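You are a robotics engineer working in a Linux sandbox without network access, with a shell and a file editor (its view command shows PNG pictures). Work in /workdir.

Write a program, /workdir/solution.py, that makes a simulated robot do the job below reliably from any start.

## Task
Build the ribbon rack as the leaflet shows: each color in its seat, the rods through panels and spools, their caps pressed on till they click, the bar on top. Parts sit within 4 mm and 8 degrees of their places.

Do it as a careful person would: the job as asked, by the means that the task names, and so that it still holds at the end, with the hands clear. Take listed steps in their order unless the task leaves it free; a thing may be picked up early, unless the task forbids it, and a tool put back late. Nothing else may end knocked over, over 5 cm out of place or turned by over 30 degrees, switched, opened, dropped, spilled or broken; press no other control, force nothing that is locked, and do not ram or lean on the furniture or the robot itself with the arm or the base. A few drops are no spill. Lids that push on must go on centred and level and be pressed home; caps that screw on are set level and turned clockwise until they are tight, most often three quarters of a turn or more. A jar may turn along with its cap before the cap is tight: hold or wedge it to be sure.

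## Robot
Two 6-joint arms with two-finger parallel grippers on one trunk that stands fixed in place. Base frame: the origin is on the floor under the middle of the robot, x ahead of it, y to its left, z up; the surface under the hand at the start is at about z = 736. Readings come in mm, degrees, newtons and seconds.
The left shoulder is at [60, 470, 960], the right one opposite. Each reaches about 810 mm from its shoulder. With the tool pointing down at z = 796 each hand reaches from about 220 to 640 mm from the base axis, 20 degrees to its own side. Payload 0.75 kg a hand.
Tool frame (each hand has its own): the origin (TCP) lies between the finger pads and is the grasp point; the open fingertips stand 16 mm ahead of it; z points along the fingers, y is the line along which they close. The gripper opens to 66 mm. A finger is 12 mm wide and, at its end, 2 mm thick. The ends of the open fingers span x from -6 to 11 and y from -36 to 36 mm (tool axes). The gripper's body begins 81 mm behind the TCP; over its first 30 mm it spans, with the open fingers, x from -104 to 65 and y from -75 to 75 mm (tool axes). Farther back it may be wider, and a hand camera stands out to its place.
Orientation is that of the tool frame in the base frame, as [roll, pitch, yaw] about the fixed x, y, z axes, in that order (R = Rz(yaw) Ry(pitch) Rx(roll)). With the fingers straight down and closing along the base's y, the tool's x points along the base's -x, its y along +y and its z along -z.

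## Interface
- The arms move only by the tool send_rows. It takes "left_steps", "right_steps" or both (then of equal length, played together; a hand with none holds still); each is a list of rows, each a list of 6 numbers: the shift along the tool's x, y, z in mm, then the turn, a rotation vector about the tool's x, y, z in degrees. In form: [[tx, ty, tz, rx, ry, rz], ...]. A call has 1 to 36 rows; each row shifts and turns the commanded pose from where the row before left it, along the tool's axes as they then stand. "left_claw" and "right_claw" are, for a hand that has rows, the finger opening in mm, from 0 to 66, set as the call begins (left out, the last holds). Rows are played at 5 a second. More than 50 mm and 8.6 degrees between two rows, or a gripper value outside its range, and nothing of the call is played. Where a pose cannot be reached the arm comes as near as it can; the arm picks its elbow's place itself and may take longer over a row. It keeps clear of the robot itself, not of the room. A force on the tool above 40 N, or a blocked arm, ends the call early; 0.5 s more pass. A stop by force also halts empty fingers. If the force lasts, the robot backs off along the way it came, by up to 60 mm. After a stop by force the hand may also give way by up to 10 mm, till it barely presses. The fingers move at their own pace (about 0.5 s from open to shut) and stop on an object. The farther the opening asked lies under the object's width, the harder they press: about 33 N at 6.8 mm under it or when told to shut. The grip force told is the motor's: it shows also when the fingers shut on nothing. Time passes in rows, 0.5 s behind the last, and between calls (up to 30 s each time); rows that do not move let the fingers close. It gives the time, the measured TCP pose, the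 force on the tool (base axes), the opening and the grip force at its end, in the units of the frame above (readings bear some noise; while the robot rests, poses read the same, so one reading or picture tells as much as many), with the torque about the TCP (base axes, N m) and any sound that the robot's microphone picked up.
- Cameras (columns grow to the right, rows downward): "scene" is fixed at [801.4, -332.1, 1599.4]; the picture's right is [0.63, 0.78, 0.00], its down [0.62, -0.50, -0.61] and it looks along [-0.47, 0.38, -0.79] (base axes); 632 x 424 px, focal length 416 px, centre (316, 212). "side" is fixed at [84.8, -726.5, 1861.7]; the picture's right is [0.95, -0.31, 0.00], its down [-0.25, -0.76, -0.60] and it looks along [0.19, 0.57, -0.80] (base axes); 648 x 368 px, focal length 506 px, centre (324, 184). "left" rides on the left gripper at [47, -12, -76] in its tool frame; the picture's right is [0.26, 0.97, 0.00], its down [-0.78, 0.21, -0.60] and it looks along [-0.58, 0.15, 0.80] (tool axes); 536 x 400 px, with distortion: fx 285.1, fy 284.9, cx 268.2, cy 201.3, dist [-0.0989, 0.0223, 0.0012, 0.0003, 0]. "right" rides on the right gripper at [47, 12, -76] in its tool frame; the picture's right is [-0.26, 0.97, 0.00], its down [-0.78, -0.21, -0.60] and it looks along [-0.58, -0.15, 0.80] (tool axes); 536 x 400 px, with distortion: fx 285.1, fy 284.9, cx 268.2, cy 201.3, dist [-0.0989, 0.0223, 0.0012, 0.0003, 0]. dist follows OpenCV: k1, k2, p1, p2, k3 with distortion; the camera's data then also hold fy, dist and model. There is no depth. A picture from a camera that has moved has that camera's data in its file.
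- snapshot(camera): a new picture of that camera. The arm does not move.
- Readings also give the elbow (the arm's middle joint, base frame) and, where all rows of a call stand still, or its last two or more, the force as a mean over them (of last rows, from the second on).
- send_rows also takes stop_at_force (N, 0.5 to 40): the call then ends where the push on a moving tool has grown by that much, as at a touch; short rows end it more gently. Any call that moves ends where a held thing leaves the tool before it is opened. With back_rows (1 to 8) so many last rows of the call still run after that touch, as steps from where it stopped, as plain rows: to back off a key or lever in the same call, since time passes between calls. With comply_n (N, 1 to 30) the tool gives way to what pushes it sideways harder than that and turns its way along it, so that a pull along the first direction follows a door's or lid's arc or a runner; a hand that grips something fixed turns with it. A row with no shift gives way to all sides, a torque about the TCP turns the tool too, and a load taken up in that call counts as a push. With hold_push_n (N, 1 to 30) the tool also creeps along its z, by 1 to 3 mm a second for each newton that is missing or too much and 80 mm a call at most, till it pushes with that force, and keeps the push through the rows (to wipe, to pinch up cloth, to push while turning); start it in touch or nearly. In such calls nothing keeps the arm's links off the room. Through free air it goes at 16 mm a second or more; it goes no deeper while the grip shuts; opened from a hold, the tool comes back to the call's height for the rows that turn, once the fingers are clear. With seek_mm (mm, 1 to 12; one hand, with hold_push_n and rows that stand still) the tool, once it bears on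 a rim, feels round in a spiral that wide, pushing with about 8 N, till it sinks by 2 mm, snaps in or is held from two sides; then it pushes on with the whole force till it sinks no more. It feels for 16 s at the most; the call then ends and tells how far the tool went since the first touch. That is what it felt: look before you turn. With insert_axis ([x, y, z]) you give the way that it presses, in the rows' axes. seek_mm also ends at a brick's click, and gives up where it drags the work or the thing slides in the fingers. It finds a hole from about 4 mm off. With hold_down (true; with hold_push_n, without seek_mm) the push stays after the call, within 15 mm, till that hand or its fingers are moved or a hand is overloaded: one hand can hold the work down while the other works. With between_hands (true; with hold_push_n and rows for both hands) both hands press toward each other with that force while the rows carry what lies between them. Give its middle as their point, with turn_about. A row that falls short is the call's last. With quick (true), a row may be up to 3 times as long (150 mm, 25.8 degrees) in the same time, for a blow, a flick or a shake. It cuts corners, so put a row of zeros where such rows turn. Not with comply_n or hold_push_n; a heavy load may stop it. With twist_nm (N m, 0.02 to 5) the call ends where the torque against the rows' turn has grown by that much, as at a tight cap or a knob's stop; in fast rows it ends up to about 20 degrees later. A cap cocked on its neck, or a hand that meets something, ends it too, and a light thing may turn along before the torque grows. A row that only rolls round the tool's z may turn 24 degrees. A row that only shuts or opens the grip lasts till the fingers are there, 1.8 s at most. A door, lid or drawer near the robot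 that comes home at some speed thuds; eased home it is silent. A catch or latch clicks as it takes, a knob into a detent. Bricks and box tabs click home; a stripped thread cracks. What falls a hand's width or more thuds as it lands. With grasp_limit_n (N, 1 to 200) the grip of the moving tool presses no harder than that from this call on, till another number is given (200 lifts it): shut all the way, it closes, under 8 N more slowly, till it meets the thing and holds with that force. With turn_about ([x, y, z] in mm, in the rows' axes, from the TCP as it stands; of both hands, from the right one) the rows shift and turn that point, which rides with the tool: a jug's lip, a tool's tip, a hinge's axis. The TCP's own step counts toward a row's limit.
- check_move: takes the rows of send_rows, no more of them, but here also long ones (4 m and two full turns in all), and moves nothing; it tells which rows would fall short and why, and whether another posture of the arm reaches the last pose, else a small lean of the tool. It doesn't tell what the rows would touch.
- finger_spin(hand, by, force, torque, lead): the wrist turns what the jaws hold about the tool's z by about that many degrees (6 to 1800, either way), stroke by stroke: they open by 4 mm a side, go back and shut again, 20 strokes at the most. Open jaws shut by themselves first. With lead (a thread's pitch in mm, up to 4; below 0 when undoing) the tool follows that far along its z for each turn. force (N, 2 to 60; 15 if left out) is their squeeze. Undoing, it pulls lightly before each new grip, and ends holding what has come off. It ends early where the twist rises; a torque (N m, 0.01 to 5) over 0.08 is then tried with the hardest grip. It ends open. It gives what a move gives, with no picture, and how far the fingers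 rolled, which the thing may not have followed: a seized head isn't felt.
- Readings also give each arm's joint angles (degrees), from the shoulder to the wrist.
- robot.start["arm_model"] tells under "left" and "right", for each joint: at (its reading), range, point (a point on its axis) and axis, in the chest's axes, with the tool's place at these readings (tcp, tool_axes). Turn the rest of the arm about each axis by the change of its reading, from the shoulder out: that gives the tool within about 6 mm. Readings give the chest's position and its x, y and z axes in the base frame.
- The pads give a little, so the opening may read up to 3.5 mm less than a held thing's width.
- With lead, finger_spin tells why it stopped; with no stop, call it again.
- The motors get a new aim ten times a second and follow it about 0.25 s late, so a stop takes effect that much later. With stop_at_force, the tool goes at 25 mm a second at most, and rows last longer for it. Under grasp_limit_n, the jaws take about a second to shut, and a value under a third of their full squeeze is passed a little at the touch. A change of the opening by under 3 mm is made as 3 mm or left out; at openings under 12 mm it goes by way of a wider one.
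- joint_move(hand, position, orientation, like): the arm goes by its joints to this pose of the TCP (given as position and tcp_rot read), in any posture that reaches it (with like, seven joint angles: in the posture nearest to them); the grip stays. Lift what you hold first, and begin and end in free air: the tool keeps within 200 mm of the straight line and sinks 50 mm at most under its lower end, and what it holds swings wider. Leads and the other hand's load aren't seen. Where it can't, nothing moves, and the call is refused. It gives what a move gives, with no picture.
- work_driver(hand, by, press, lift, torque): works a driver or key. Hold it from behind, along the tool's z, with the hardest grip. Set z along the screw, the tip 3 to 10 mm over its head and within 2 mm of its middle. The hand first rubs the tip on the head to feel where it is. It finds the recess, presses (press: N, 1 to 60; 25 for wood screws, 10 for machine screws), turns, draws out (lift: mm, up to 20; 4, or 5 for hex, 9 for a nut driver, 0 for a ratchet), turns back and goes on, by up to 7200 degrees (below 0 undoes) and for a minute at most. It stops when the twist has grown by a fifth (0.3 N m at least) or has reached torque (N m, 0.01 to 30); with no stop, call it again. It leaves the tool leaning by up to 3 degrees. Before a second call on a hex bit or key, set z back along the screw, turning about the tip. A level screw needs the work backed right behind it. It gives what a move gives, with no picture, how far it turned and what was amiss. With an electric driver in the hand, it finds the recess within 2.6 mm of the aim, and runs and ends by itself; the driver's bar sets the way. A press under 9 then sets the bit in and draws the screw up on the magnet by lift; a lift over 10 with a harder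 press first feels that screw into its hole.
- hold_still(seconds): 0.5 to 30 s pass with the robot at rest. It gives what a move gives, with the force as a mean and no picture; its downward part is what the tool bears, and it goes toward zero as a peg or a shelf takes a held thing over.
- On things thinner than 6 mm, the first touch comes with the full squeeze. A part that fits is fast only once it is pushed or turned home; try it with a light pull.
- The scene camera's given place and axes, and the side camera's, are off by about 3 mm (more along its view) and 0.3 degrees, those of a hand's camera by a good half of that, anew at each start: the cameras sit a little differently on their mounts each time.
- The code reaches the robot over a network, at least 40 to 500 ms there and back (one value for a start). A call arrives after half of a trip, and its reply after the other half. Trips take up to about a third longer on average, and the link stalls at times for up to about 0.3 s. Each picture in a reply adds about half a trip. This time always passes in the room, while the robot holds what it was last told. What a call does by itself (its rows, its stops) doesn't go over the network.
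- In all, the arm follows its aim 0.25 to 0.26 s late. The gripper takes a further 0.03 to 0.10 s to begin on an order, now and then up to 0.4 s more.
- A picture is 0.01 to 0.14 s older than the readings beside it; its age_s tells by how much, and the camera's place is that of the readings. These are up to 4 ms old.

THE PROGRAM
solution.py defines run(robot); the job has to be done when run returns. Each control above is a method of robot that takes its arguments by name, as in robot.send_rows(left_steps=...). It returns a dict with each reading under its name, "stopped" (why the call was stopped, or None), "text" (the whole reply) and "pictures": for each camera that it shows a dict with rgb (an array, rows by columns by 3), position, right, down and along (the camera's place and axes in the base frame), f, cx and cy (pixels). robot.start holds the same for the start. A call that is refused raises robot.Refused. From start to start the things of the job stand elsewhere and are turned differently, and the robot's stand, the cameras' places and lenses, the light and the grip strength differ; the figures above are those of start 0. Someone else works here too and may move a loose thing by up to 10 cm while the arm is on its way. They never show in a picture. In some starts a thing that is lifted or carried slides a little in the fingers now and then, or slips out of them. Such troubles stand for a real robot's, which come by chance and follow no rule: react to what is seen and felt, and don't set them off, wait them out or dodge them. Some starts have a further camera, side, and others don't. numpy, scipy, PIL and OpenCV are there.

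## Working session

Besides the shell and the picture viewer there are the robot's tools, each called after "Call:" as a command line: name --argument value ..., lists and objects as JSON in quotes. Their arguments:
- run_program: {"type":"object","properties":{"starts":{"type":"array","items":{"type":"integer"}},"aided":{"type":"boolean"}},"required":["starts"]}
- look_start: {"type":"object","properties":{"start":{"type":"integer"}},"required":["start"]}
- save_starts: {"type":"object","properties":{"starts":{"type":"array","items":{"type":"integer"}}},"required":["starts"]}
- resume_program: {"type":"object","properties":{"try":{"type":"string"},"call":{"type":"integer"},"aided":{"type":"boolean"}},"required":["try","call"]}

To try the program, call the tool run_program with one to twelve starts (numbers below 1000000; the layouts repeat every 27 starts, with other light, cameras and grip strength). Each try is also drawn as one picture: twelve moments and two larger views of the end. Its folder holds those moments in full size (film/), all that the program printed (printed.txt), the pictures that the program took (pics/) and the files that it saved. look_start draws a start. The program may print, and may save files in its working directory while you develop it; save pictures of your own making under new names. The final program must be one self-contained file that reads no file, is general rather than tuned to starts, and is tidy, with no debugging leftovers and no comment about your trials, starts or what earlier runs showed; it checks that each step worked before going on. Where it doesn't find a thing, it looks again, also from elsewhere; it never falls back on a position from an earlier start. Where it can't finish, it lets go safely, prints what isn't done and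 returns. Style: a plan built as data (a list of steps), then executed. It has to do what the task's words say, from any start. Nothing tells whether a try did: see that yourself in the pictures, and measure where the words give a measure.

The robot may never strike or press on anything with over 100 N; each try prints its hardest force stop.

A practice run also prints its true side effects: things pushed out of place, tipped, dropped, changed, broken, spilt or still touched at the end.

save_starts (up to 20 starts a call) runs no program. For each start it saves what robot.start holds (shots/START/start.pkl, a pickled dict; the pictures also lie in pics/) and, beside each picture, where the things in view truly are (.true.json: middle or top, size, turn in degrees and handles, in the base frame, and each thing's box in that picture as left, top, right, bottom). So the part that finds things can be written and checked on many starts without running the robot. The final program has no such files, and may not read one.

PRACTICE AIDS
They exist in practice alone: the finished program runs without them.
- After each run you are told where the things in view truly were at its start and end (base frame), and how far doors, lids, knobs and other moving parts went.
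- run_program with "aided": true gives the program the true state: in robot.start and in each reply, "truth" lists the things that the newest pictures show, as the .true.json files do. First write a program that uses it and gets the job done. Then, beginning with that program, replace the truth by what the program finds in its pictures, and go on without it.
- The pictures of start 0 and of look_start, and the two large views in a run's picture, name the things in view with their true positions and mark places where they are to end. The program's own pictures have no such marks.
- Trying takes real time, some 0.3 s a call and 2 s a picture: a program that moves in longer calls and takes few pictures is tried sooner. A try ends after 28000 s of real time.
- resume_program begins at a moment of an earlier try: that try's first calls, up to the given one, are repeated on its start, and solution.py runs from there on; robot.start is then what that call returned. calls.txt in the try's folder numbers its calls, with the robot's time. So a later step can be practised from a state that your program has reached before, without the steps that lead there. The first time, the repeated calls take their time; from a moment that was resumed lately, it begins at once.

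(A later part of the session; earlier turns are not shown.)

```bash
cd /workdir/dev && cat src/50_world.py src/60_sight.py
```

```text
# ---------------------------------------------------------------------------------------------------
# What is known about the room

def play(mm, degrees):
    """Spreads of a pose along and about its three axes, each given as one number or as three."""
    return np.r_[np.ones(3) * mm, np.ones(3) * DEG * degrees]


CAMERAS = ("left", "right", "scene", "side")
TABLE_HEIGHT = 740.0
ARM_ERROR = np.array([1.3, 1.3, 1.3, 3.5, 3, 3.5, 0.15, 0.2]) * DEG  # joints' zeros; sag per N m of two joints
SEATED = play(0.4, 0.6)
HAND_SLACK, HAND_RATTLE = play(1.2, 0.35), play(0.35, 0.12)


class World:
    """A tree of frames with one Kalman filter over all of them and over the errors of both arms."""

    def __init__(self):
        names = ["table", *HANDS, *(f"{camera} camera" for camera in CAMERAS), *SHAPES]
        self.slot = {name: np.arange(6) + 6 * number for number, name in enumerate(names)}
        self.arm_slot = {hand: np.arange(8) + 6 * len(names) + 8 * number for number, hand in enumerate(HANDS)}
        self.covariance = np.diag(np.r_[np.zeros(6 * len(names)), ARM_ERROR, ARM_ERROR] ** 2)
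        self.arm_error = {hand: np.zeros(8) for hand in HANDS}
        self.parent, self.local, self.joints, self.opening = {}, {}, {}, {}
        self.put("table", None, shift(z=TABLE_HEIGHT), play((0, 0, 10), 0))
        for hand in HANDS:
            self.put(hand, None, np.eye(4), HAND_SLACK)
        for holder, parts in PACKING.items():
            for part, pose in parts.items():
                self.put(part, holder, pose, SEATED)

    def copy(self):
        return copy.deepcopy(self)

    def become(self, other):
        vars(self).update(vars(other.copy()))

    def put(self, name, parent, local, spread):
        """Places a frame anew, forgetting what was known about it."""
        self.parent[name], self.local[name] = parent, local
        self.covariance[self.slot[name]] = self.covariance[:, self.slot[name]] = 0
        self.loosen(name, spread)

    def forget(self, name):
        self.parent.pop(name, None)

    def swap(self, one, another):
        """Lets two parts of the same shape trade their names."""
        for table in (self.slot, self.parent, self.local):
            table[one], table[another] = table[another], table[one]

    def loosen(self, name, spread, about=np.eye(4)):
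        """Allows for a motion of that spread, in the axes of a pose that is given in the frame."""
        root = adjoint(about) * spread
        self.covariance[np.ix_(self.slot[name], self.slot[name])] += root @ root.T

    def lineage(self, name):
        """The frame and those that carry it; empty if its place is not known."""
        line = []
        while name in self.parent:
            line.append(name)
            name = self.parent[name]
        return line if name is None else []

    def things(self, within=None):
        """The things whose place is known, or those of them that a frame carries (itself included)."""
        return [name for name in SHAPES if (within or name) in self.lineage(name)]

    def shape(self, name):
        return finger_shape(round(self.opening[name], 1)) if name in HANDS else SHAPES[name]

    def _error_terms(self, hand, joints):
        return np.c_[np.eye(6), np.diag(gravity_torques(hand, joints))[:, 1:3]]

    def true_joints(self, hand, readings):
        return readings + self._error_terms(hand, readings) @ self.arm_error[hand]

    def readings_for(self, hand, pose):
        """The joint readings at which the tool truly has that pose."""
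        true = joints_for(hand, pose @ inverse(self.local[hand]))
        readings = true.copy()
        for _ in range(2):
            readings += true - self.true_joints(hand, readings)
        return readings

    def pose(self, name, seen_from=None):
        pose = np.eye(4)
        for frame in self.lineage(name):
            pose = self.local[frame] @ pose
            if frame in HANDS:
                pose = tool_pose(frame, self.true_joints(frame, self.joints[frame])) @ pose
        return inverse(self.pose(seen_from)) @ pose if seen_from else pose

    def slopes(self, name):
        """How the frame moves in the base frame with each of the filter's unknowns."""
        slopes = np.zeros((6, len(self.covariance)))
        for frame in self.lineage(name):
            slopes[:, self.slot[frame]] = adjoint(self.pose(frame))
            if frame in HANDS:
                twists = joint_twists(frame, self.true_joints(frame, self.joints[frame]))
                slopes[:, self.arm_slot[frame]] = twists @ self._error_terms(frame, self.joints[frame])
        return slopes

    def _relative_slopes(self, name, other):
        return adjoint(inverse(self.pose(name))) @ (self.slopes(name) - self.slopes(other))

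    def doubt(self, name, other):
        """The spread in mm of a frame's place as seen from another."""
        slopes = self._relative_slopes(name, other)[:3]
        return np.sqrt(np.trace(slopes @ self.covariance @ slopes.T))

    def _redefine(self, name, rows):
        change = np.eye(len(self.covariance))
        change[self.slot[name]] = rows
        self.covariance = change @ self.covariance @ change.T

    def hand_over(self, name, parent, symmetry=np.eye(4)):
        """From now on the thing moves with that parent. Its frame may be turned by one of its symmetries."""
        self._redefine(name, adjoint(inverse(symmetry)) @ self._relative_slopes(name, parent))
        self.local[name] = self.pose(name, parent) @ symmetry
        self.parent[name] = parent

    def read_arm(self, hand, joints, opening):
        """Takes new readings. The farther the arm went, the less of the hand's known slack still holds."""
        way = np.linalg.norm(joints - self.joints.get(hand, joints))
        self.joints[hand], self.opening[hand] = joints, opening
        if way > 0.25 * DEG:
            kept = np.exp(-way / (60 * DEG))
            self._redefine(hand, kept * np.eye(len(self.covariance))[self.slot[hand]])
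            self.local[hand] = from_step(kept * step_between(np.eye(4), self.local[hand]))
            self.loosen(hand, np.sqrt((1 - kept ** 2) * HAND_SLACK ** 2 + HAND_RATTLE ** 2))

    def correct(self, step):
        for name in self.local:
            self.local[name] = self.local[name] @ from_step(step[self.slot[name]])
        for hand in HANDS:
            self.arm_error[hand] = self.arm_error[hand] + step[self.arm_slot[hand]]

    def modes(self, slopes):
        """Independent changes of the unknowns, each of one spread, that span what those slopes can show."""
        values, vectors = np.linalg.eigh(slopes @ self.covariance @ slopes.T)
        shown = values > 1e-5
        return self.covariance @ slopes.T @ vectors[:, shown] / np.sqrt(values[shown])

    def learn(self, modes, information):
        eye = np.eye(len(information))
        self.covariance = self.covariance - modes @ (eye - np.linalg.inv(eye + information)) @ modes.T

    def tie(self, name, other, pose, spread):
        """Takes in that the frame has that pose in the other one, to within that spread."""
        slopes = self._relative_slopes(name, other) / spread[:, None]
        modes = self.modes(slopes)
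        pull = slopes @ modes
        miss = step_between(self.pose(name, other), pose) / spread
        self.correct(modes @ np.linalg.solve(np.eye(modes.shape[1]) + pull.T @ pull, pull.T @ miss))
        self.learn(modes, pull.T @ pull)


# ---------------------------------------------------------------------------------------------------
# Seeing

WORK_AREA = np.array([[170, -750], [760, 1000]])
TONES = np.array([[1, 1, 1], [1, 0, -1], [-1, 2, -1]]) / [[3], [2], [4]]  # brightness and two kinds of hue


def in_work_area(points):
    return np.all((points[..., :2] > WORK_AREA[0]) & (points[..., :2] < WORK_AREA[1]), -1)


def grid(low, high, step):
    return np.stack(np.meshgrid(np.arange(low[0], high[0], step), np.arange(low[1], high[1], step)), -1)


TABLE_SPOTS = np.insert(grid(*WORK_AREA, 10).reshape(-1, 2), 2, 0, axis=1)


def fair_shares(stuffs):
    """Weights for samples that give small patches of a colour a say."""
    weights = np.bincount(stuffs)[stuffs] ** -0.5
    return weights / weights.sum()


def surface_samples(pieces, random):
    """Points, normals and stuffs on (shape, pose) pieces that stand on the table, and on the table round them."""
    corners = np.vstack([apply(pose, shape.corners) for shape, pose in pieces])
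    middle, size = (corners.min(0) + corners.max(0)) / 2, np.linalg.norm(np.ptp(corners, axis=0)) / 2 + 20
    rays = unit(np.insert(grid((-size, -size), (size, size), 2.5), 2, 3000, axis=-1))
    flat, found = rays.reshape(-1, 3), []
    for slant, side in ((45, 45), (45, 135), (45, 225), (45, 315), (0, 0)):
        eye = shift(*middle) @ turn(Z, side * DEG) @ turn(X, np.pi - slant * DEG) @ shift(z=-3000)
        depth, owner, stuff, normal = cast([(shape, inverse(eye) @ pose) for shape, pose in pieces], flat)
        depth[owner < 0] = eye[2, 3] / flat[owner < 0, 2]
        samples = np.c_[apply(eye, flat * depth[:, None]), normal @ eye[:3, :3].T + np.outer(owner < 0, Z), stuff]
        found.append(samples[(owner >= 0) & np.isin(stuff, PAINTED)])
    away = cv2.distanceTransform((owner < 0).reshape(rays.shape[:2]).astype(np.uint8), cv2.DIST_L2, 3).ravel()
    found, around = np.vstack(found), samples[(away > 2) & (away < 6)]
    chosen = np.vstack([random.choice(found, 130, p=fair_shares(found[:, 6].astype(int))), random.choice(around, 50)])
    return chosen[:, :3], chosen[:, 3:6], chosen[:, 6].astype(int)


class Sight:
    """Compares one picture with a world, and corrects the world by it."""

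    def __init__(self, camera, picture):
        self.frame, self.picture = f"{camera} camera", picture
        self.random = np.random.default_rng(0)
        self.likeness = None

    def _scene(self, world):
        names = [*HANDS, *world.things()]
        to_camera = inverse(world.pose(self.frame))
        return names, [(world.shape(name), to_camera @ world.pose(name)) for name in names]

    def _outline(self, world, wanted):
        """The outline of the wanted things, which of them each point belongs to, and the points' weights."""
        names, scene = self._scene(world)
        numbers = [names.index(name) for name in wanted]
        outline = Outline(self.picture, scene, numbers, spacing=3)
        member = np.argmax(outline.owner[:, None] == numbers, 1)
        weight = np.where(outline.bold, 0.15, 0.05)
        return outline, member, weight / np.maximum(1, np.bincount(member, weight, len(wanted)) / 25)[member]

    def _window(self, world, names, margin=0):
        """The corners of the part of the picture that those things lie in."""
        pixels = np.vstack([self.picture.project(apply(world.pose(name, self.frame), world.shape(name).corners))
                            for name in names])
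        return np.clip([pixels.min(0) - margin, pixels.max(0) + margin], 0, self.picture.size - 1)

    def fit(self, world, wanted):
        """Lays the wanted things' outlines on the picture's edges."""
        wanted = [name for name in wanted if np.ptp(self._window(world, [name]), axis=0).min() > 2]
        if not wanted:
            return
        own = world.slopes(self.frame)
        to_camera = adjoint(inverse(world.pose(self.frame)))
        motions = np.array([to_camera @ (world.slopes(name) - own) for name in wanted])
        modes = world.modes(np.vstack(motions * np.repeat([1, 100], 3)[:, None]))
        motions, step, information = motions @ modes, np.zeros(modes.shape[1]), None
        for attempt in range(4):
            outline, member, weight = self._outline(world, wanted)
            if len(member) < 12:
                break
            slopes = np.einsum("ni,nij->nj", outline.slopes(), motions[member])
            spread = np.percentile(np.linalg.norm(slopes, axis=1), 80) if attempt == 0 else 1.5
            offsets, worth = outline.search(int(np.clip(3 * spread, 5, 60)))
            offsets += (slopes @ step)[:, None]
            if spread > 2:
                better, information, _ = best_step(slopes, offsets, worth, weight, self.random)
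            else:
                better, information, _ = settle(slopes, offsets, worth, weight, step, spread + 0.5)
            world.correct(modes @ (better - step))
            moved, step = np.abs(slopes @ (better - step)).max(), better
            if moved < 1.5:
                break
        if information is not None:
            world.learn(modes, information)

    def edge_match(self, world, wanted):
        """How much of the things' outer outline the picture bears out (0 to 1), and how much is in view."""
        outline, _, weight = self._outline(world, wanted)
        if not outline.outer.any():
            return 0.0, 0.0
        offsets, worth = outline.search(4)
        matched = np.sum(worth * np.exp(-0.5 * (offsets / 1.1) ** 2), 1) / np.where(outline.bold, 0.7, 0.4)
        return np.average(np.minimum(matched, 1), weights=weight * outline.outer), outline.share_in_view

    def _on_level(self, world, pixels, height):
        """Where rays through the pixels meet the level of that height, in the table's frame."""
        eye = world.pose(self.frame, "table")
        rays = self.picture.rays(pixels) @ eye[:3, :3].T
        return eye[:3, 3] + rays * (eye[2, 3] - height) / np.maximum(-rays[..., 2:], 1e-3)

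    def _table_colour(self, world):
        """The middle colour of what is bright and not a known thing, in the work area or next to such things."""
        pixels = grid((0, 0), self.picture.size, 8)
        owner = cast(self._scene(world)[1], self.picture.rays(pixels.reshape(-1, 2)))[1].reshape(pixels.shape[:2])
        beside = cv2.dilate((owner >= len(HANDS)).astype(np.uint8), np.ones((7, 7))) > 0
        region = (beside if beside.sum() > 300 else in_work_area(self._on_level(world, pixels, 0))) & (owner < 0)
        seen = self.picture.colours(pixels)[region | ~region.any()]
        return np.median(seen[seen[:, 2] >= 0.65 * np.percentile(seen[:, 2], 90)], 0) + 1

    def _likeness(self, world):
        """For each stuff, a map from 0 to 1 of how much each pixel looks like it."""
        if self.likeness is None:
            relative = self.picture.rgb / self._table_colour(world)
            tones = (np.log(relative * TABLE_LEVEL + DARK_LEVEL) @ TONES.T).astype(np.float32)
            costs = []
            for stuff, tone in zip(STUFFS, LOG_COLOURS @ TONES.T):
                hue = np.linalg.norm(tone[1:])
                spread = np.array([0.25 if stuff == "table" else 0.4, 0.04 + 0.22 * hue, 0.025 + 0.08 * hue])
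                costs.append((tones - tone.astype(np.float32)) ** 2 @ (0.5 / spread ** 2) + np.log(spread.prod()))
            self.likeness = np.exp(np.minimum(np.min(costs, 0), -1.0) - costs).astype(np.float32)
            pale = [STUFFS.index(stuff) for stuff in ("table", "paper", "white")]
            self.likeness[pale[:2]] = np.maximum(self.likeness[pale[:2]], 0.9 * self.likeness[pale].max(0))
        return self.likeness

    def colour_match(self, world, wanted):
        """How well the things' colours are where they should be, and how bare the table is round them (0 to 1)."""
        names, scene = self._scene(world)
        low, high = self._window(world, wanted, margin=10).astype(int)
        stride = 1 + int(np.sqrt(np.prod(high - low)) / 70)
        pixels = grid(low, high + 1, stride)
        _, owner, stuff, _ = cast(scene, self.picture.rays(pixels.reshape(-1, 2)))
        likeness = self._likeness(world)[stuff, pixels[..., 1].ravel(), pixels[..., 0].ravel()]
        own = np.isin(owner, [names.index(name) for name in wanted])
        away = cv2.distanceTransform((~own).reshape(pixels.shape[:2]).astype(np.uint8), cv2.DIST_L2, 3).ravel()
        own &= np.isin(stuff, PAINTED)
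        around = (owner < 0) & (away > 2.5 / stride) & (away < 6 / stride + 1)
        return (likeness[own] @ fair_shares(stuff[own]) if own.any() else 0.0,
                likeness[around].mean() if around.any() else 1.0)

    def bare_spots(self, world):
        """Which of TABLE_SPOTS look like the bare table."""
        pixels = self.picture.project(apply(world.pose("table", self.frame), TABLE_SPOTS))
        column, row = np.clip(pixels + 0.5, 0, self.picture.size - 1).astype(int).T
        return self.picture.shows(pixels) & (cv2.blur(self._likeness(world)[TABLE], (5, 5))[row, column] > 0.6)

    def likely_places(self, world, pieces):
        """Up to three poses on the table at which pieces that are not yet in the world may stand."""
        points, normals, stuffs = surface_samples(pieces, self.random)
        inside = stuffs != TABLE
        pixels = grid((0, 0), self.picture.size, 3)
        taken = cast(self._scene(world)[1], self.picture.rays(pixels.reshape(-1, 2)))[1].reshape(pixels.shape[:2]) >= 0
        likeness, eye = self._likeness(world), world.pose(self.frame, "table")

        def scores(places):
            turns = Rotation.from_rotvec(places[:, 2:] * Z).as_matrix().transpose(0, 2, 1)
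            at = points @ turns + (places * (1, 1, 0))[:, None]
            facing = np.maximum(np.sum(normals @ turns * unit(eye[:3, 3] - at[:, :1]), -1), 1e-3)
            seen = self.picture.project(apply(inverse(eye), at))
            column, row = np.clip(seen + 0.5, 0, self.picture.size - 1).astype(int).transpose(2, 0, 1)
            good = np.where(self.picture.shows(seen) & ~taken[row // 3, column // 3],
                            likeness[stuffs, row, column], np.where(inside, 0.2, 0.7))
            return (np.average(good[:, inside], 1, facing[:, inside]) * (0.1 + 0.9 * good[:, ~inside].mean(1) ** 2)
                    * in_work_area(places))

        def turned_round(places):
            across = points[:, 0].min() + points[:, 0].max()
            return places + np.c_[across * np.cos(places[:, 2]), across * np.sin(places[:, 2]), [np.pi] * len(places)]

        seeds = []
        for sample in np.flatnonzero(inside)[:24]:
            spots = self._on_level(world, pixels, points[sample, 2])
            worth = likeness[stuffs[sample], ::3, ::3] ** 2 * (in_work_area(spots) & ~taken) + 1e-9
            spots = self.random.choice(spots.reshape(-1, 3), 300, p=worth.ravel() / worth.sum())
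            turns = Rotation.from_rotvec(self.random.uniform(-np.pi, np.pi, (300, 1)) * Z)
            seeds.append(np.c_[(spots - turns.apply(points[sample]))[:, :2], turns.as_rotvec()[:, 2]])
        places, lever = np.vstack(seeds), np.array([1, 1, np.abs(points[:, :2]).max()])
        values = scores(places)
        for count, scatter in ((400, 14), (300, 10), (200, 8), (100, 6), (100, 4), (60, 3)):
            places = places[np.argsort(-values)[:count]]
            places[count // 2:] = turned_round(places[:count // 2])
            tries = places + np.insert(self.random.normal(0, scatter, (9, count, 3)), 0, 0, axis=0) / lever
            tried = scores(tries.reshape(-1, 3)).reshape(10, count)
            places, values = tries[tried.argmax(0), np.arange(count)], tried.max(0)
        best = []
        while len(best) < 3 and values.max() > 0.15:
            place = places[values.argmax()]
            best.append(shift(*place[:2]) @ turn(Z, place[2]))
            values[(np.linalg.norm((places - place)[:, :2], axis=1) < 35) & (np.cos(places[:, 2] - place[2]) > 0.8)] = 0
        return best

    def guesses(self, world, name, resting):
        """Copies of the world that have the thing on the table, each with how well the picture bears it out."""
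        pieces = [(SHAPES[name], resting)] + [(SHAPES[part], resting @ world.local[part])
                                              for part in SHAPES if world.parent.get(part) == name]
        for place in self.likely_places(world, pieces):
            guess = world.copy()
            guess.put(name, "table", place @ resting, play(0, 0))
            guess.loosen(name, play((80, 80, 0), (0, 0, 20)), inverse(resting))
            guess.tie(name, self.frame, guess.pose(name, self.frame), play(12, 8))
            self.fit(guess, guess.things(name))
            edges, in_view = self.edge_match(guess, guess.things(name))
            colours, bare = self.colour_match(guess, guess.things(name))
            yield edges * colours * bare ** 2 * in_view, guess
```

```bash
cd /workdir/dev && cat src/70_drive.py src/72_reach.py src/75_body.py src/80_moves.py
```

```text
# ---------------------------------------------------------------------------------------------------
# Driving the soft joints

GIVE = np.array([0.68, 0.25, 0.25, 1.1, 0.5, 3.0]) * DEG  # per N m
SAG = np.array([0, 0.17, 0.15, 1.4, 0.85, 0]) * DEG  # per N m of the arm's own weight
FRICTION = np.array([0.28, 0.34, 0.43, 0.13, 0.12, 0.3]) * DEG  # lead that a joint needs to move
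FRICTION_BY_LOAD = np.array([0, 0.06, 0, 0, 0, 0]) * DEG
LEAST_TURN = np.array([0.05, 0.04, 0.05, 0.1, 0.08, 0.15]) * DEG
AIM_SCATTER = play(0.4, 0.12)  # by which the robot misses a commanded pose, anew with each move
ROW_SHIFT, ROW_TURN, MOST_ROWS = 48.0, 8.3 * DEG, 36
STILL = [0.0] * 6


class Drive:
    """Turns wanted joint readings into rows, and learns by how much a command has to lead each joint."""

    def __init__(self, hand, joints):
        self.hand = hand
        self.leads = np.zeros(12)  # further leads: to one side, and to the side that a joint moves to
        self.covariance = np.diag(np.repeat([0.12 * DEG, 0.08 * DEG], 6) ** 2)
        self.lose_track(joints)

    def _command_for(self, joints, torques=0.0):
        weight = gravity_torques(self.hand, joints)
        friction = FRICTION + FRICTION_BY_LOAD * np.abs(weight) + self.leads[6:]
        return tool_pose(self.hand, joints - SAG * weight + self.leads[:6] + self.way * friction + GIVE * torques)

    def lose_track(self, joints):
        """The robot has set the commanded pose itself, so it can only be guessed."""
        self.way, self.aim, self.turned_at = np.zeros(6), joints, joints
        self.command, self.exact = self._command_for(joints), False

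    def rows(self, start, path, torques=0.0):
        """Rows along a path of joint readings. The first one only takes up the joints' friction."""
        torques = np.broadcast_to(torques, (len(path) + 1, 6))
        ahead = path[min(1, len(path) - 1)] - start
        self.way = np.where(np.abs(ahead) > LEAST_TURN, 0.75 * np.sign(ahead), 0.4 * np.sign(self.way))
        self.aim = self.turned_at = start
        rows = self._rows_to(self._command_for(start, torques[0]))
        for joints, load in zip(path, torques[1:]):
            side = np.sign(joints - self.aim)
            way = np.where(np.abs(joints - self.aim) > LEAST_TURN, side, self.way)
            self.turned_at = np.where(way == self.way, self.turned_at, self.aim)
            self.way, self.aim = way, np.where(way == side, joints, self.aim)
            rows += self._rows_to(self._command_for(self.aim, load))
        return rows

    def _rows_to(self, pose):
        distance, angle = gap_between(self.command, pose)
        rows = []
        for left in range(int(max(distance / ROW_SHIFT, angle / ROW_TURN)) + 1, 0, -1):
            step = step_between(self.command, pose) / left
            rows.append(np.r_[step[:3].round(1), (step[3:] / DEG).round(2)].tolist())
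            self.command = self.command @ from_step(rows[-1] * play(1, 1))
        return rows

    def learn(self, start, reached):
        """After a move through free air: corrects the leads by how far the driven joints fell short."""
        drift = min(1, 0.015 + np.linalg.norm(reached - start) / (60 * DEG))
        self.covariance += np.diag(np.repeat([0.15 * DEG, 0.05 * DEG], 6) ** 2) * drift
        root = np.linalg.pinv(joint_twists(self.hand, reached)) @ adjoint(tool_pose(self.hand, reached)) * AIM_SCATTER
        scatter = np.sum(root ** 2, 1)
        sticking = 2 * scatter ** 2 / (scatter + (self.aim - self.turned_at) ** 2)
        noise = root @ root.T + np.diag(sticking + (0.04 * DEG) ** 2)
        driven = np.abs(self.way) == 1
        slopes = np.c_[np.eye(6), np.diag(self.way)][driven]
        spread = self.covariance @ slopes.T
        gain = spread @ np.linalg.inv(slopes @ spread + noise[np.ix_(driven, driven)])
        self.leads = np.clip(self.leads + gain @ (self.aim - reached)[driven], -0.3 * DEG, 0.3 * DEG)
        self.covariance -= gain @ spread.T


def paced(hand, waypoints, pace):
    """Joint angles along the waypoints, about pace mm apart, and closer together toward both ends."""
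    poses = [tool_pose(hand, joints) for joints in waypoints]
    gaps = np.array([gap_between(a, b) for a, b in zip(poses, poses[1:])])
    lengths = np.c_[gaps * (1, 260), 200 * np.abs(np.diff(waypoints, axis=0))].max(1)
    marks = np.r_[0, np.cumsum(lengths / pace + 1e-9)]
    count = int(marks[-1] + min(2.5, marks[-1])) + 1
    strides = np.minimum(np.minimum(np.arange(1, count + 1) / 2, np.arange(count, 0, -1) ** 1.5 / 8), 1)
    at = np.cumsum(strides) * marks[-1] / strides.sum()
    return np.stack([np.interp(at, marks, angles) for angles in np.transpose(waypoints)], 1)


# ---------------------------------------------------------------------------------------------------
# What a hand can reach, and how

JOINT_RANGE = np.array([[-120, -60, 22, -165, 9, -166], [120, 66, 170, 165, 120, 166]]) * DEG
EASY_MARGIN = np.array([10, 8, 38, 40, 22, 25]) * DEG
PLATFORM = Shape([box((-200, 185), (-620, 620), (865, 915), "bulk")])
HAND_BULK = Shape([box((-14, 16), (-35, 35), (-20, 16), "bulk"), box((-32, 33), (-55, 55), (-72, -20), "bulk"),
                   box((-104, 65), (-75, 75), (-135, -72), "bulk"), box((-45, 40), (-40, 40), (-240, -135), "bulk")])
FOREARM_BULK = Shape([box((-40, 40), (-40, 40), (-40, 300), "bulk")])


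def hand_balls(opening):
    """Spheres (x, y, z, radius) round the gripper, in the tool's axes; roomier away from the fingertips."""
    finger = [(0, 0.5, 16, 0), (9, 0.5, 16, 0), (-2, 5, 3, 4), (9, 5, 3, 4), (-5, 10, -12, 7), (8, 10, -12, 7),
              (-11, 13, -27, 11), (12, 13, -27, 11), (-21, 15, -42, 14), (21, 15, -42, 14), (0, 18, -60, 26)]
    return np.array([(x, side * (opening / 2 + y), z, radius) for x, y, z, radius in finger for side in (-1, 1)]
                    + [(x, y, -85, 22) for x in (-10, 12) for y in (-62, -31, 0, 31, 62)]
                    + [(-12, 0, -120, 45), (-5, 0, -160, 48), (0, 0, -200, 55), (-78, 0, -108, 46), (50, 0, -82, 28)])


def part_balls(shape, pose):
    """Points (as spheres without radius) that fill the box round a shape."""
    axes = [np.linspace(low, high, 2 + int((high - low) / 22)) for low, high in zip(shape.corners.min(0),
                                                                                    shape.corners.max(0))]
    return np.insert(apply(pose, list(itertools.product(*axes))), 3, 0, axis=1)


def clearance(tools, balls, obstacles, floor):
    """For each tool pose, how far (40 mm at most) its spheres stay from the table and from (shape, pose) things."""
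    middles = balls[:, :3] @ tools[:, :3, :3].transpose(0, 2, 1) + tools[:, None, :3, 3]
    radii = np.broadcast_to(balls[:, 3], middles.shape[:2])
    gaps = np.minimum(middles[..., 2] - floor - radii, 40)
    for shape, pose in obstacles:
        local = apply(inverse(pose), middles)
        outside = np.maximum(0, np.maximum(shape.corners.min(0) - local, local - shape.corners.max(0)))
        rough = np.linalg.norm(outside, axis=-1)
        near = rough - radii < gaps
        if near.any():
            exact = np.min([(local[near] @ solid.normals.T - solid.offsets).max(1) for solid in shape.solids], 0)
            exact = np.where(rough[near] > 0, np.maximum(exact, rough[near]), exact)
            gaps[near] = np.minimum(gaps[near], exact - radii[near])
    return gaps.min(1)


def strain(hand, tools):
    """A cost for coming near the joints' limits, a stretched elbow or a straight wrist; infinite beyond."""
    joints = joints_for(hand, tools)
    margin = np.minimum(joints - JOINT_RANGE[0], JOINT_RANGE[1] - joints) / EASY_MARGIN
    return np.where(margin.min(-1) < 0, np.inf, 4 * np.sum(np.maximum(0, 1 - margin) ** 2, -1)
                    + 0.06 * joints[..., 5] ** 2 + 0.1 * joints[..., 3] ** 2)


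def grips(points, leans, best_lean, depth, across=0):
    """Tool poses on a part, each with its cost. The fingertips reach by depth past one of the points.

    The fingers close along y, turned about z by across. A positive lean lowers the camera's side.
    """
    choices = list(itertools.product(points, leans))
    return (np.array([shift(*point[:3]) @ turn(Z, across * DEG) @ turn(Y, np.pi - lean * DEG)
                      @ shift(-3, 0, depth - abs(lean) / 20 - 16) for point, lean in choices]),
            np.array([point[3] + ((lean - best_lean) / 55) ** 2 for point, lean in choices]))


SPINS = np.array([turn(X, angle * DEG) for angle in range(0, 360, 6)])
ENDS = np.array([np.eye(4), turn(Z, np.pi)])
ROLLS = np.array([shift(y=6 * np.sign(angle)) @ turn(X, -angle * DEG) @ shift(y=-6 * np.sign(angle) - angle / 8)
                  for angle in range(-32, 33, 8)])  # by which slanting fingers roll the bar as they shut on it

# Per kind of part: its width between the fingers, the opening to approach it with, its symmetries and grips.
Handling = collections.namedtuple("Handling", "width opening symmetries grips grip_costs")
HANDLING = dict(
    spool=Handling(45, 64, (SPINS[:, None] @ ENDS).reshape(-1, 4, 4), *grips([(0, 0, 0, 0)], range(-54, 51, 8), -10, 8.5)),
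    panel=Handling(10, 34, ENDS, *grips([(0, y, 52 - y * y / 140, (y / 60) ** 2) for y in (-28, 0, 28)],
                                        range(-64, 65, 8), 0, 12, across=90)),
    rod=Handling(22, 40, SPINS, *grips([(-10, 0, 0, 0)], range(18, 55, 4), 34, 8.5)),
    cap=Handling(21.6, 31, SPINS, *grips([(1.5, 0, 0, 0)], range(-46, 55, 4), 34, 4, across=180)),
    base=Handling(40.6, 54, ENDS, *grips([(0, y, PLATE_TOP + 7.3, 0) for y in (-ROW_Y, ROW_Y)], range(-6, 7, 6), 0, 4.5)),
    bar=Handling(12, 30, ENDS, *grips([(x, 0, 11, (x / 55) ** 2) for x in (-80, -46, -23, 0, 23, 46, 80)],
                                      range(-64, 65, 8), 10, 5)))


def free_play(name, spread):
    """The spread without the turn about a round part's own axis, which neither shows nor matters."""
    return spread * (1, 1, 1, kind_of(name) not in ("spool", "rod", "cap"), 1, 1)


HELD_UP = 11.0  # how far short a hand never falls in free air


class Body:
    """The robot's arms and cameras, and the world that their readings keep up to date."""

    def __init__(self, robot):
        self.robot, self.world, self.clicks = robot, World(), 0
        self.cameras = [camera for camera in CAMERAS if camera in robot.start["pictures"]]
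        self.bare = np.zeros(len(TABLE_SPOTS), bool)
        self._read(robot.start)
        self.drives = {hand: Drive(hand, self.world.joints[hand]) for hand in HANDS}
        for camera in self.cameras:
            sight = Sight(camera, Picture(robot.start["pictures"][camera]))
            if camera in HANDS:
                mount = inverse(self.world.pose(camera)) @ sight.picture.told_pose
                self.world.put(sight.frame, camera, mount, play((1.8, 1.8, 2.6), 0.2))
                sight.fit(self.world, [camera])
            else:
                self.world.put(sight.frame, None, sight.picture.told_pose, play((3, 3, 6), 0.35))

    def _read(self, reply):
        self.reply = reply
        self.clicks += any(sound in str(reply.get("heard")) for sound in ("snap", "click"))
        for hand in HANDS:
            pose = shift(*reply[f"{hand}_position"])
            pose[:3, :3] = Rotation.from_euler("xyz", reply[f"{hand}_tcp_rot"], degrees=True).as_matrix()
            joints = np.delete(reply[f"{hand}_joint angles"], 2) * DEG
            slopes = (adjoint(inverse(pose)) @ joint_twists(hand, joints))[:3]
            joints += np.linalg.pinv(slopes) @ step_between(tool_pose(hand, joints), pose)[:3]
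            self.world.read_arm(hand, joints, reply[f"{hand}_gripper_width"])

    def snapshot(self, camera):
        return Sight(camera, Picture(self.robot.snapshot(camera=camera)["pictures"][camera]))

    def send(self, rows, **claws):
        """Plays the rows of one hand or of both."""
        count = max(map(len, rows.values()))
        for first in range(0, count, MOST_ROWS):
            steps = {f"{hand}_steps": (own + [STILL] * (count - len(own)))[first:first + MOST_ROWS]
                     for hand, own in rows.items()}
            self._read(self.robot.send_rows(**steps, **{f"{hand}_claw": float(claws[hand]) for hand in claws}))
            if self.reply["stopped"] or "out of reach" in self.reply["text"]:
                for hand in rows:
                    self.drives[hand].lose_track(self.world.joints[hand])
                raise Trouble(f"a move was cut short: {self.reply['stopped'] or 'out of reach'}")

    def follow(self, hand, waypoints, pace, claw=None, touching=False):
        """Moves through joint readings."""
        drive, start = self.drives[hand], self.world.joints[hand]
        self.send({hand: drive.rows(start, paced(hand, [start, *waypoints], pace))},
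                  **({} if claw is None else {hand: claw}))
        began, aimed, ended = (tool_pose(hand, joints)[:3, 3]
                               for joints in (start, waypoints[-1], self.world.joints[hand]))
        if not touching and np.linalg.norm(aimed - ended) > HELD_UP:
            raise Trouble(f"something holds the {hand} hand up")
        if not touching or (np.linalg.norm(aimed - began) > 30 and (aimed - ended) @ unit(aimed - began) < 2):
            drive.learn(start, self.world.joints[hand])

    def set_claw(self, hand, opening):
        self.send({hand: [STILL] * 4}, **{hand: opening})

    def regain_track(self, hand):
        """In free air: sets the commanded pose to a known one, from which rows can be reckoned."""
        drive = self.drives[hand]
        if not drive.exact:
            angles = Rotation.from_matrix(drive.command[:3, :3]).as_euler("xyz", degrees=True)
            with contextlib.suppress(self.robot.Refused):
                self._read(self.robot.joint_move(hand=hand, position=drive.command[:3, 3].tolist(),
                                                 orientation=angles.tolist(), like=self.reply[f"{hand}_joint angles"]))
                drive.exact = True


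# ---------------------------------------------------------------------------------------------------
# Moving and looking

FAST, STEADY, SLOW = 32.0, 12.0, 4.0  # mm a row
HOVER, LIFT, STAND_OFF = 60.0, 45.0, 30.0  # before a part that is taken, over its holder, before its seat
RUN_UP, LEAST_RUN, WIDE_OPEN = 16.0, 0.4 * DEG, 66.0
WELL_MATCHED, UNMATCHED = 0.5, 0.22
LOOKOUTS = [(280, 200, 20, -12), (280, 280, -40, -12), (280, 360, 0, -12), (300, 450, 50, -5), (340, 200, -30, 0),
            (400, 330, -35, 0), (330, 560, 30, -12), (440, 380, -15, -10)]  # x, y outward, turn outward, lean
PARKING = (300, 440, 0, 0)
CONVINCING = collections.defaultdict(lambda: 0.35, base=0.46, tray=0.25, cradle=0.3)
RESTING = collections.defaultdict(
    lambda: [np.eye(4)],
    spool=[shift(z=23), shift(z=11.1) @ turn(Y, 90 * DEG)],
    cap=[shift(z=11), shift(z=8.5) @ turn(Y, 90 * DEG), shift(z=8.5) @ turn(Y, -90 * DEG)],
    rod=[shift(z=11) @ turn(Y, 2.4 * DEG)],
    panel=[shift(z=TENON_LENGTH), shift(z=5) @ turn(Y, 90 * DEG)])


def lookout(hand, x, y, yaw, lean):
    return shift(x, -SIDE[hand] * y, 1060) @ turn(Z, -SIDE[hand] * yaw * DEG) @ turn(Y, np.pi - lean * DEG)


def other(hand):
    return HANDS[hand == "left"]


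class Mover(Body):
    """Brings hands, and what they hold, to where they are wanted, by sight."""

    def room(self, hand, tools, balls, without=()):
        """How far spheres that ride on the tool stay from everything else, for each tool pose."""
        world = self.world
        obstacles = [(SHAPES[name], world.pose(name)) for name in world.things()
                     if not {hand, *without} & set(world.lineage(name))] + [(PLATFORM, np.eye(4))]
        if other(hand) not in without:
            obstacles += [(HAND_BULK, world.pose(other(hand))),
                          (FOREARM_BULK, link_frames(other(hand), world.joints[other(hand)])[0][2])]
        return clearance(tools, balls, obstacles, world.pose("table")[2, 3])

    def _line(self, hand, start, goal):
        step = step_between(start, goal)
        count = 1 + int(np.linalg.norm(step[:3]) / 10)
        return [np.clip(self.world.readings_for(hand, start @ from_step(step * share)),
                        JOINT_RANGE[0] - 4 * DEG, JOINT_RANGE[1] + 4 * DEG) for share in np.arange(1, count + 1) / count]

    def slide(self, hand, goal, pace=STEADY, **how):
        """Moves the tool along a straight line."""
        self.follow(hand, self._line(hand, self.world.pose(hand), goal), pace, **how)

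    def travel(self, hand, goal):
        """Swings the tool to a pose in free air, as high as it takes to pass over everything. Empty fingers open."""
        world, start = self.world, self.world.pose(hand)
        load = world.things(hand)
        balls = np.vstack([hand_balls(world.opening[hand] if load else WIDE_OPEN)]
                          + [part_balls(SHAPES[name], world.pose(name, hand)) for name in load])
        routes = []
        for height in world.pose("table")[2, 3] + np.arange(80 if load else 130, 330, 25):
            up, over = (shift(z=max(0, height - pose[2, 3])) @ pose for pose in (start, goal))
            rise, fall = self._line(hand, start, up), self._line(hand, over, over) + self._line(hand, over, goal)
            swing = list(np.linspace(rise[-1], fall[0], 24))
            tools = np.array([tool_pose(hand, world.true_joints(hand, joints)) for joints in swing])
            routes.append((self.room(hand, tools, balls).min(), rise + swing + fall))
            if routes[-1][0] > 22:
                break
        self.regain_track(hand)
        for name in load:
            world.loosen(name, free_play(name, play(1, 1.5)))
        self.follow(hand, max(routes, key=lambda route: route[0])[1], FAST, None if load else WIDE_OPEN)

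    def park(self, hand):
        if gap_between(self.world.pose(hand), lookout(hand, *PARKING))[0] > 50:
            self.travel(hand, lookout(hand, *PARKING))

    def approach(self, hand, goal, way, **how):
        """Comes to a tool pose from one side, by a run-up in which every joint turns and so takes up its friction."""
        end = self.world.readings_for(hand, goal)
        run = end - self.world.readings_for(hand, shift(*RUN_UP * way) @ goal)
        run = np.where(run < -LEAST_RUN / 5, -1, 1) * np.maximum(np.abs(run), LEAST_RUN)
        self.follow(hand, [end - run, end], STEADY, **how)

    def align(self, hand, goal, way, frame, points, tolerance):
        """Approaches a tool pose till some points, given in a frame that rides on the tool, are where it wants them."""
        for attempt in range(6):
            self.approach(hand, goal, way)
            miss = apply(inverse(goal @ frame) @ self.world.pose(hand) @ frame, points) - points
            note("  align", np.abs(miss).max(0), miss.mean(0))
            if np.all(np.abs(miss) < np.multiply(tolerance, 1 + attempt / 5)):
                return

    def pursue(self, sight, name, spreads):
        """Fits a thing with all on it, allowing for ever larger motions. False if the picture belies them all."""
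        trials = []
        for spread in spreads:
            trial = self.world.copy()
            trial.loosen(name, free_play(name, spread))
            sight.fit(trial, trial.things(name))
            match, in_view = sight.edge_match(trial, trial.things(name))
            trials.append((match - 0.18 * len(trials), in_view, trial))
            if match > WELL_MATCHED or in_view < 0.1:
                break
        match, in_view, best = max(trials, key=lambda trial: trial[0])
        note("   pursue", name, np.array([t[0] for t in trials]), in_view, step_between(self.world.pose(name, sight.frame), best.pose(name, sight.frame)) / play(1, 1))
        if match > UNMATCHED:
            self.world.become(best)
        return match > UNMATCHED or in_view < 0.2

    def look(self, camera, focus):
        """Takes a picture and corrects the world by it: first what the hand holds, then the focus, then the rest."""
        sight, world = self.snapshot(camera), self.world
        held, root = world.things("left") + world.things("right"), ["base", *world.lineage(focus)][-2]
        for name in sorted(dict.fromkeys([root, *held]), key=lambda name: world.parent[name] != camera):
            if name in held:
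                self.pursue(sight, name, [play(0.15, 0.2), play(5, 12)])
            else:
                self.insist(sight, name, [play(0, 0), play((8, 8, 0), (0, 0, 5)) if name in PACKING else play(8, 15)])
        sight.fit(world, [name for name in world.things() if name not in held + world.things(root)])
        return sight

    def insist(self, sight, name, spreads):
        if not self.pursue(sight, name, spreads):
            self.world.forget(name)
            raise Trouble(f"the {name} is not where it was")

    def refit_tilt(self, sight, name):
        """Fits a held part anew, from many tilts about the line along which the fingers close."""
        trials = []
        for angle in np.linspace(-12, 12, 21):
            trial = self.world.copy()
            trial.local[name] = shift(z=10) @ turn(Y, angle * DEG) @ shift(z=-10) @ trial.local[name]
            trial.loosen(name, free_play(name, play(0.7, 0.7)))
            sight.fit(trial, [name])
            trials.append((sight.edge_match(trial, [name])[0] - 0.004 * abs(angle), trial))
        note("   tilt", np.array([t[0] for t in trials]), step_between(self.world.local[name], max(trials, key=lambda trial: trial[0])[1].local[name]) / play(1, 1))
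        self.world.become(max(trials, key=lambda trial: trial[0])[1])

    def jostle(self, name, mm):
        """Allows for a thing on the table having been pushed by about so much."""
        if name != "table":
            self.world.loosen(name, play((mm, mm, 0), (0, 0, 0.6 * mm)))

    def watch(self, hand, point):
        """Brings an empty hand to where its camera has a good view of a point. False if there is no such place."""
        views = np.array(list(itertools.product(range(-60, 61, 15), range(5, 56, 10), range(130, 260, 30))))
        tools = np.array([shift(*point) @ turn(Z, (90 * SIDE[hand] + side) * DEG) @ turn(Y, np.pi - lean * DEG)
                          @ shift(0.35 * distance, 0, -distance) for side, lean, distance in views])
        costs = strain(hand, tools) + np.sum(((views - (0, 35, 130)) / (50, 30, 100)) ** 2, 1)
        costs[self.room(hand, tools, hand_balls(WIDE_OPEN)) < 35] = np.inf
        note("watch", views[costs.argmin()], costs.min())
        if np.isfinite(costs.min()):
            self.travel(hand, tools[costs.argmin()])
        return np.isfinite(costs.min())

    def search(self, names, if_seen=()):
        """Finds things on the table, looking from one lookout after the other."""
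        world = self.world
        for number, place in enumerate(LOOKOUTS):
            for hand in HANDS:
                self.travel(hand, lookout(hand, *place))
            sights = [self.snapshot(camera) for camera in reversed(self.cameras)]
            for sight in sights:
                sight.fit(world, world.things())
            for name in (name for name in (*names, *if_seen) if not world.lineage(name)):
                guesses = [(*guess, sight) for sight in sights for resting in RESTING[kind_of(name)]
                           for guess in sight.guesses(world, name, resting)]
                quality, guess, source = max(guesses, key=lambda guess: guess[0], default=(0, None, None))
                note("search", name, number, np.round(sorted(g[0] for g in guesses)[::-1][:6], 2), source and source.frame)
                if quality > CONVINCING[kind_of(name)] * min(1, 1.2 - number / 12):
                    world.become(guess)
                    for sight in sights:
                        if sight is not source and sight.frame.split()[0] not in HANDS:
                            sight.fit(world, world.things(name))
            self.bare |= np.any([sight.bare_spots(world) for sight in sights[-len(HANDS):]], 0)
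            if all(world.lineage(name) for name in names) and (number >= 2 or not if_seen):
                return
        raise Trouble("cannot find the " + ", ".join(name for name in names if not world.lineage(name)))
```

```bash
cd /workdir/dev && cat src/82_choose.py src/90_plan.py; cat t_plan.py t_aw.py sub.py
```

```text
# ---------------------------------------------------------------------------------------------------
# Choosing hands and grips

# A part's pose in a holder, the direction from which it goes in there, over what length it is guided, at which
# distances from home its way in is checked, which hands may bring it, and a cost for resting there loosely.
Seat = collections.namedtuple("Seat", "pose way entry stages holder hands risk", defaults=[(-0.5,), "base", HANDS, 0])
# The tool's pose on the part before the fingers shut (aim) and after (grip), and the part's pose in the holder.
Transfer = collections.namedtuple("Transfer", "cost hand aim grip seat goal")
MOST_LEAN, STOPOVER_COST, LET_GO = 72 * DEG, 2.5, 10.0
BETWEEN_ROWS = [Seat(shift(x, 0, PLATE_TOP + TENON_LENGTH) @ turn(Z, 90 * DEG), Z, 45, (12, -1), risk=1.5)
                for x in (-25, 0, 25)]


class Chooser(Mover):
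    """Finds out which hand can bring a part to its seat, and with which grip."""

    def hold_costs(self, hand, name, tools, way_out, opening):
        """For each tool pose on a part: the cost of being there, and of leaving with the part or without it."""
        lean = np.arccos(np.clip(-tools[..., 2, 2], -1, 1))
        costs, upright = np.full(lean.shape, np.inf), lean < MOST_LEAN
        if upright.any():
            tools = tools[upright]
            passed = np.array([tools, tools @ shift(z=-25), tools @ shift(z=-HOVER), shift(*way_out) @ tools])
            strains = strain(hand, passed)
            effort = (lean[upright] / (60 * DEG)) ** 2 + strains[0] + 0.4 * strains.max(0)
            for poses, gap in [(tools, HANDLING[kind_of(name)].width - 3), *zip(passed, itertools.repeat(opening))]:
                fair = np.flatnonzero(np.isfinite(effort))
                room = self.room(hand, poses[fair], hand_balls(gap), (name, other(hand)))
                effort[fair] += np.where(room > 0.5, (np.maximum(0, 4.5 - room) / 3) ** 2, np.inf)
            costs[upright] = effort
        return costs

    def taking_costs(self, hand, name):
        """Tool poses on a part that lead to each of its grips (one column a grip), and what they cost."""
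        handling = HANDLING[kind_of(name)]
        turns = (ROLLS[:, None] @ ENDS).reshape(-1, 4, 4) if name == "bar" else handling.symmetries
        aims = turns[:, None] @ handling.grips
        return aims, self.hold_costs(hand, name, self.world.pose(name) @ aims, LIFT * Z, handling.opening)

    def putting_costs(self, hand, name, seat, grips, opening=None):
        """The cost of putting a part into a seat, for each of its symmetries and each of those grips."""
        holder, handling = self.world.pose(seat.holder), HANDLING[kind_of(name)]
        tools = holder @ seat.pose @ handling.symmetries[:, None] @ grips
        way_out = holder[:3, :3] @ seat.way * (seat.entry + STAND_OFF)
        return (self.hold_costs(hand, name, tools, way_out, opening or handling.width + LET_GO)
                + (0 if hand in seat.hands else np.inf))

    def is_free(self, name, place, margin):
        """Whether a thing would stay so far from all others in that place, its holder apart."""
        world = self.world
        others = [(SHAPES[thing], world.pose(thing)) for thing in world.things() if thing not in (name, place.holder)]
        return clearance((world.pose(place.holder) @ place.pose)[None], part_balls(SHAPES[name], np.eye(4)), others, 0)[0] > margin

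    def table_places(self, name, spots, headings, risk=0):
        """Places on the bare table where a thing fits."""
        resting, (low, high) = RESTING[kind_of(name)][0], np.percentile(SHAPES[name].corners[:, :2], (0, 100), axis=0)
        for spot, angle in itertools.product(spots.reshape(-1, 2), headings):
            place = Seat(shift(*spot) @ turn(Z, angle * DEG) @ resting, Z, 20, (-1,), "table", risk=risk)
            local = apply(inverse(place.pose), TABLE_SPOTS)[:, :2]
            under = np.all((local > low - 10) & (local < high + 10), 1)
            if self.bare[under].mean() > 0.9 and self.is_free(name, place, 6):
                yield place

    def stopovers(self, name):
        """Free places where a part can wait to be taken anew."""
        kind = kind_of(name)
        places = [seat for part, seat in SEATS.items() if kind_of(part) == kind and part != name and seat.way[2]]
        places += [Seat(pose, Z, TENON_LENGTH, holder=holder) for holder, parts in PACKING.items()
                   for part, pose in parts.items() if kind_of(part) == kind]
        if kind == "panel":
            places += BETWEEN_ROWS
        if kind in ("cap", "bar"):
            places += self.table_places(name, grid((300, -120), (520, 150), 52), (-135, -90, -45), risk=3)
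        return [place for place in places if self.is_free(name, place, 1)]

    def choose(self, name, seat):
        """The best transfer of a part to a seat; or to a stopover, if no one grip serves well at both ends."""
        handling, holder = HANDLING[kind_of(name)], self.world.parent[name]
        if holder in HANDS:
            grips, grip_costs = self.world.pose(holder, name)[None], 0
            here = {holder: (grips[None], np.zeros((1, 1)))}
        else:
            grips, grip_costs = handling.grips, handling.grip_costs
            here = {hand: self.taking_costs(hand, name) for hand in HANDS}

        def transfer(hand, place, onward=0):
            (aims, taking), putting = here[hand], self.putting_costs(hand, name, place, grips)
            costs = taking.min(0) + putting.min(0) + grip_costs + onward
            best = costs.argmin()
            return Transfer(costs[best], hand, aims[taking[:, best].argmin(), best], grips[best], place,
                            place.pose @ handling.symmetries[putting[:, best].argmin()])

        def by_grip(place, opening=None):
            return np.array([self.putting_costs(hand, name, place, handling.grips, opening).min(0) for hand in HANDS])

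        choices, finish = [transfer(hand, seat) for hand in here], by_grip(seat)
        if min(choice.cost for choice in choices) > np.min(finish + handling.grip_costs) + STOPOVER_COST:
            places = self.stopovers(name)
            there = np.reshape([by_grip(place, handling.opening) for place in places], (-1, *finish.shape))
            tolls = STOPOVER_COST + np.array([place.risk for place in places])
            for _ in range(3):
                onward = np.min(there + handling.grip_costs + finish, (1, 2)) + tolls
                finish = np.minimum(finish, np.min(there + onward[:, None, None], 0, initial=np.inf))
            choices += [transfer(hand, place, cost) for place, cost in zip(places, onward) if np.isfinite(cost)
                        for hand in here if np.isfinite(here[hand][1].min())]
        return min(choices, key=lambda choice: choice.cost)

    def awkwardness(self, pose):
        """How hard it is for the hands to work at the two ends of a base that has that pose on the table."""
        base, cost = self.world.pose("table") @ pose, 0
        for name, seat in SEATS.items():
            if len(seat.hands) == 1:
                handling = HANDLING[kind_of(name)]
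                tools = np.array([base @ shift(*distance * seat.way) @ seat.pose @ SPINS[[-4, 0, 4], None] @ handling.grips
                                  for distance in (0, seat.entry + STAND_OFF)])
                cost += np.min(strain(seat.hands[0], tools).max(0) + handling.grip_costs)
        return cost


# ---------------------------------------------------------------------------------------------------
# The plan, in the leaflet's order. In the base, x runs to the right and y to the back.

def spool_row(y, *colours):
    return [("set_in", f"{colour} spool", Seat(shift((number - 2) * SEAT_PITCH, y, AXIS_Z), Z, DIVIDER_HEIGHT))
            for number, colour in enumerate(colours)]


def panel_seat(x):
    return Seat(shift(x, 0, PANEL_Z), Z, TENON_LENGTH, (9, -0.5))


def rod_seat(y):
    return Seat(shift(-PANEL_X - 5, y, AXIS_Z), -X, ROD_LENGTH, (155, 110, 65, 28, 8, -0.5), hands=["left"])


def cap_seat(y):
    return Seat(shift(CAP_X, y, AXIS_Z), X, CAP_BORE, (4,), hands=["right"])


PLAN = [
    ("make_handy", "base", None),
    *spool_row(ROW_Y, "purple", "pink", "teal", "brown", "black"),
    *spool_row(-ROW_Y, "red", "orange", "yellow", "green", "blue"),
    ("set_in", "first panel", panel_seat(-PANEL_X)),
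    ("set_in", "second panel", panel_seat(PANEL_X)),
    ("set_in", "first rod", rod_seat(ROW_Y)),
    ("set_in", "second rod", rod_seat(-ROW_Y)),
    ("press_on", "first cap", cap_seat(ROW_Y), "first rod"),
    ("press_on", "second cap", cap_seat(-ROW_Y), "second rod"),
    ("set_in", "bar", Seat(shift(z=PANEL_Z + NOTCH_Z - BAR_NOTCH), Z, PANEL_TOP - NOTCH_Z + BAR_NOTCH, (8, -0.5)))]
SEATS = {name: seat for _, name, seat, *_ in PLAN if seat}


def run(robot):
    builder = Builder(robot)
    builder.find_kit()
    for step in PLAN:
        builder.carry_out(*step)
from lib import *
def setup(s):
    for k in (0,27,54,81):
        try:
            w,S=start_world(start(s+k));true_world(s+k,w)
        except Exception: continue
        if len(w.things())==22 or s>26: break
    b=Builder.__new__(Builder);b.world=w;b.take=lambda *a:0
    if w.pose('base')[1,0]>0: w.hand_over('base','table',turn(Z,np.pi))
    return b,w
if __name__=='__main__':
 import lib;lib.note=lambda *a:0
 for s in map(int,sys.argv[1:]):
    b,w=setup(s)
    out=[];t=time.time()
    for n in SEATS:
        if not w.lineage(n): out.append('?');continue
        o=''
        for k in range(3):
            
            try: c=b.pick(n,SEATS[n])
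            except Trouble: o+='XX';w.put(n,'base',SEATS[n].pose,SEATED);break
            o+='%s%.0f'%(c.hand[0],c.cost)+('' if c.seat is SEATS[n] else c.seat.holder[0].upper());w.put(n,c.seat.holder,c.seat.pose,SEATED)
            if c.seat is SEATS[n]: break
        out.append(('| ' if n[:5] in('first','bar') else '')+o)
    print('%2d'%s,w.pose('base')[:2,3].astype(int),int(heading(w.pose('base'))/DEG),' '.join(out),'%.0fs'%(time.time()-t))
from t_plan import *
for s in list(range(27))+[28]:
    b,w=setup(s);print(s,'%.1f'%b.awkwardness(w.local['base']),end=' | ')
for s in (3,16,28):
    b,w=setup(s);b.bare=TABLE_SPOTS[:,0]>215;t=time.time()
    P=list(b.table_places('base',grid((300,-120),(540,330),12),range(-120,-54,8)));print('\n',s,len(P),time.time()-t)
    A=[b.awkwardness(p.pose) for p in P];print(time.time()-t)
    for i in np.argsort(A)[[0,1,2,3,5,10,20,40,80]]: print(P[i].pose[:2,3],round(heading(P[i].pose)/DEG),'%.1f'%A[i],'%.1f'%min(b.putting_costs(h,'base',P[i],HANDLING['base'].grips).min()+b.taking_costs(h,'base')[1].min() for h in HANDS),end=';')
def sub(p,*prs):
    s=open('/workdir/dev/src/'+p).read()
    for a,b in prs:
        assert a in s,(p,a);s=s.replace(a,b)
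    open('/workdir/dev/src/'+p,'w').write(s)
def between(p,a,b,new):
    s=open('/workdir/dev/src/'+p).read();i=s.index(a);j=s.index(b,i) if b else len(s)
    open('/workdir/dev/src/'+p,'w').write(s[:i]+new+s[j:])
```

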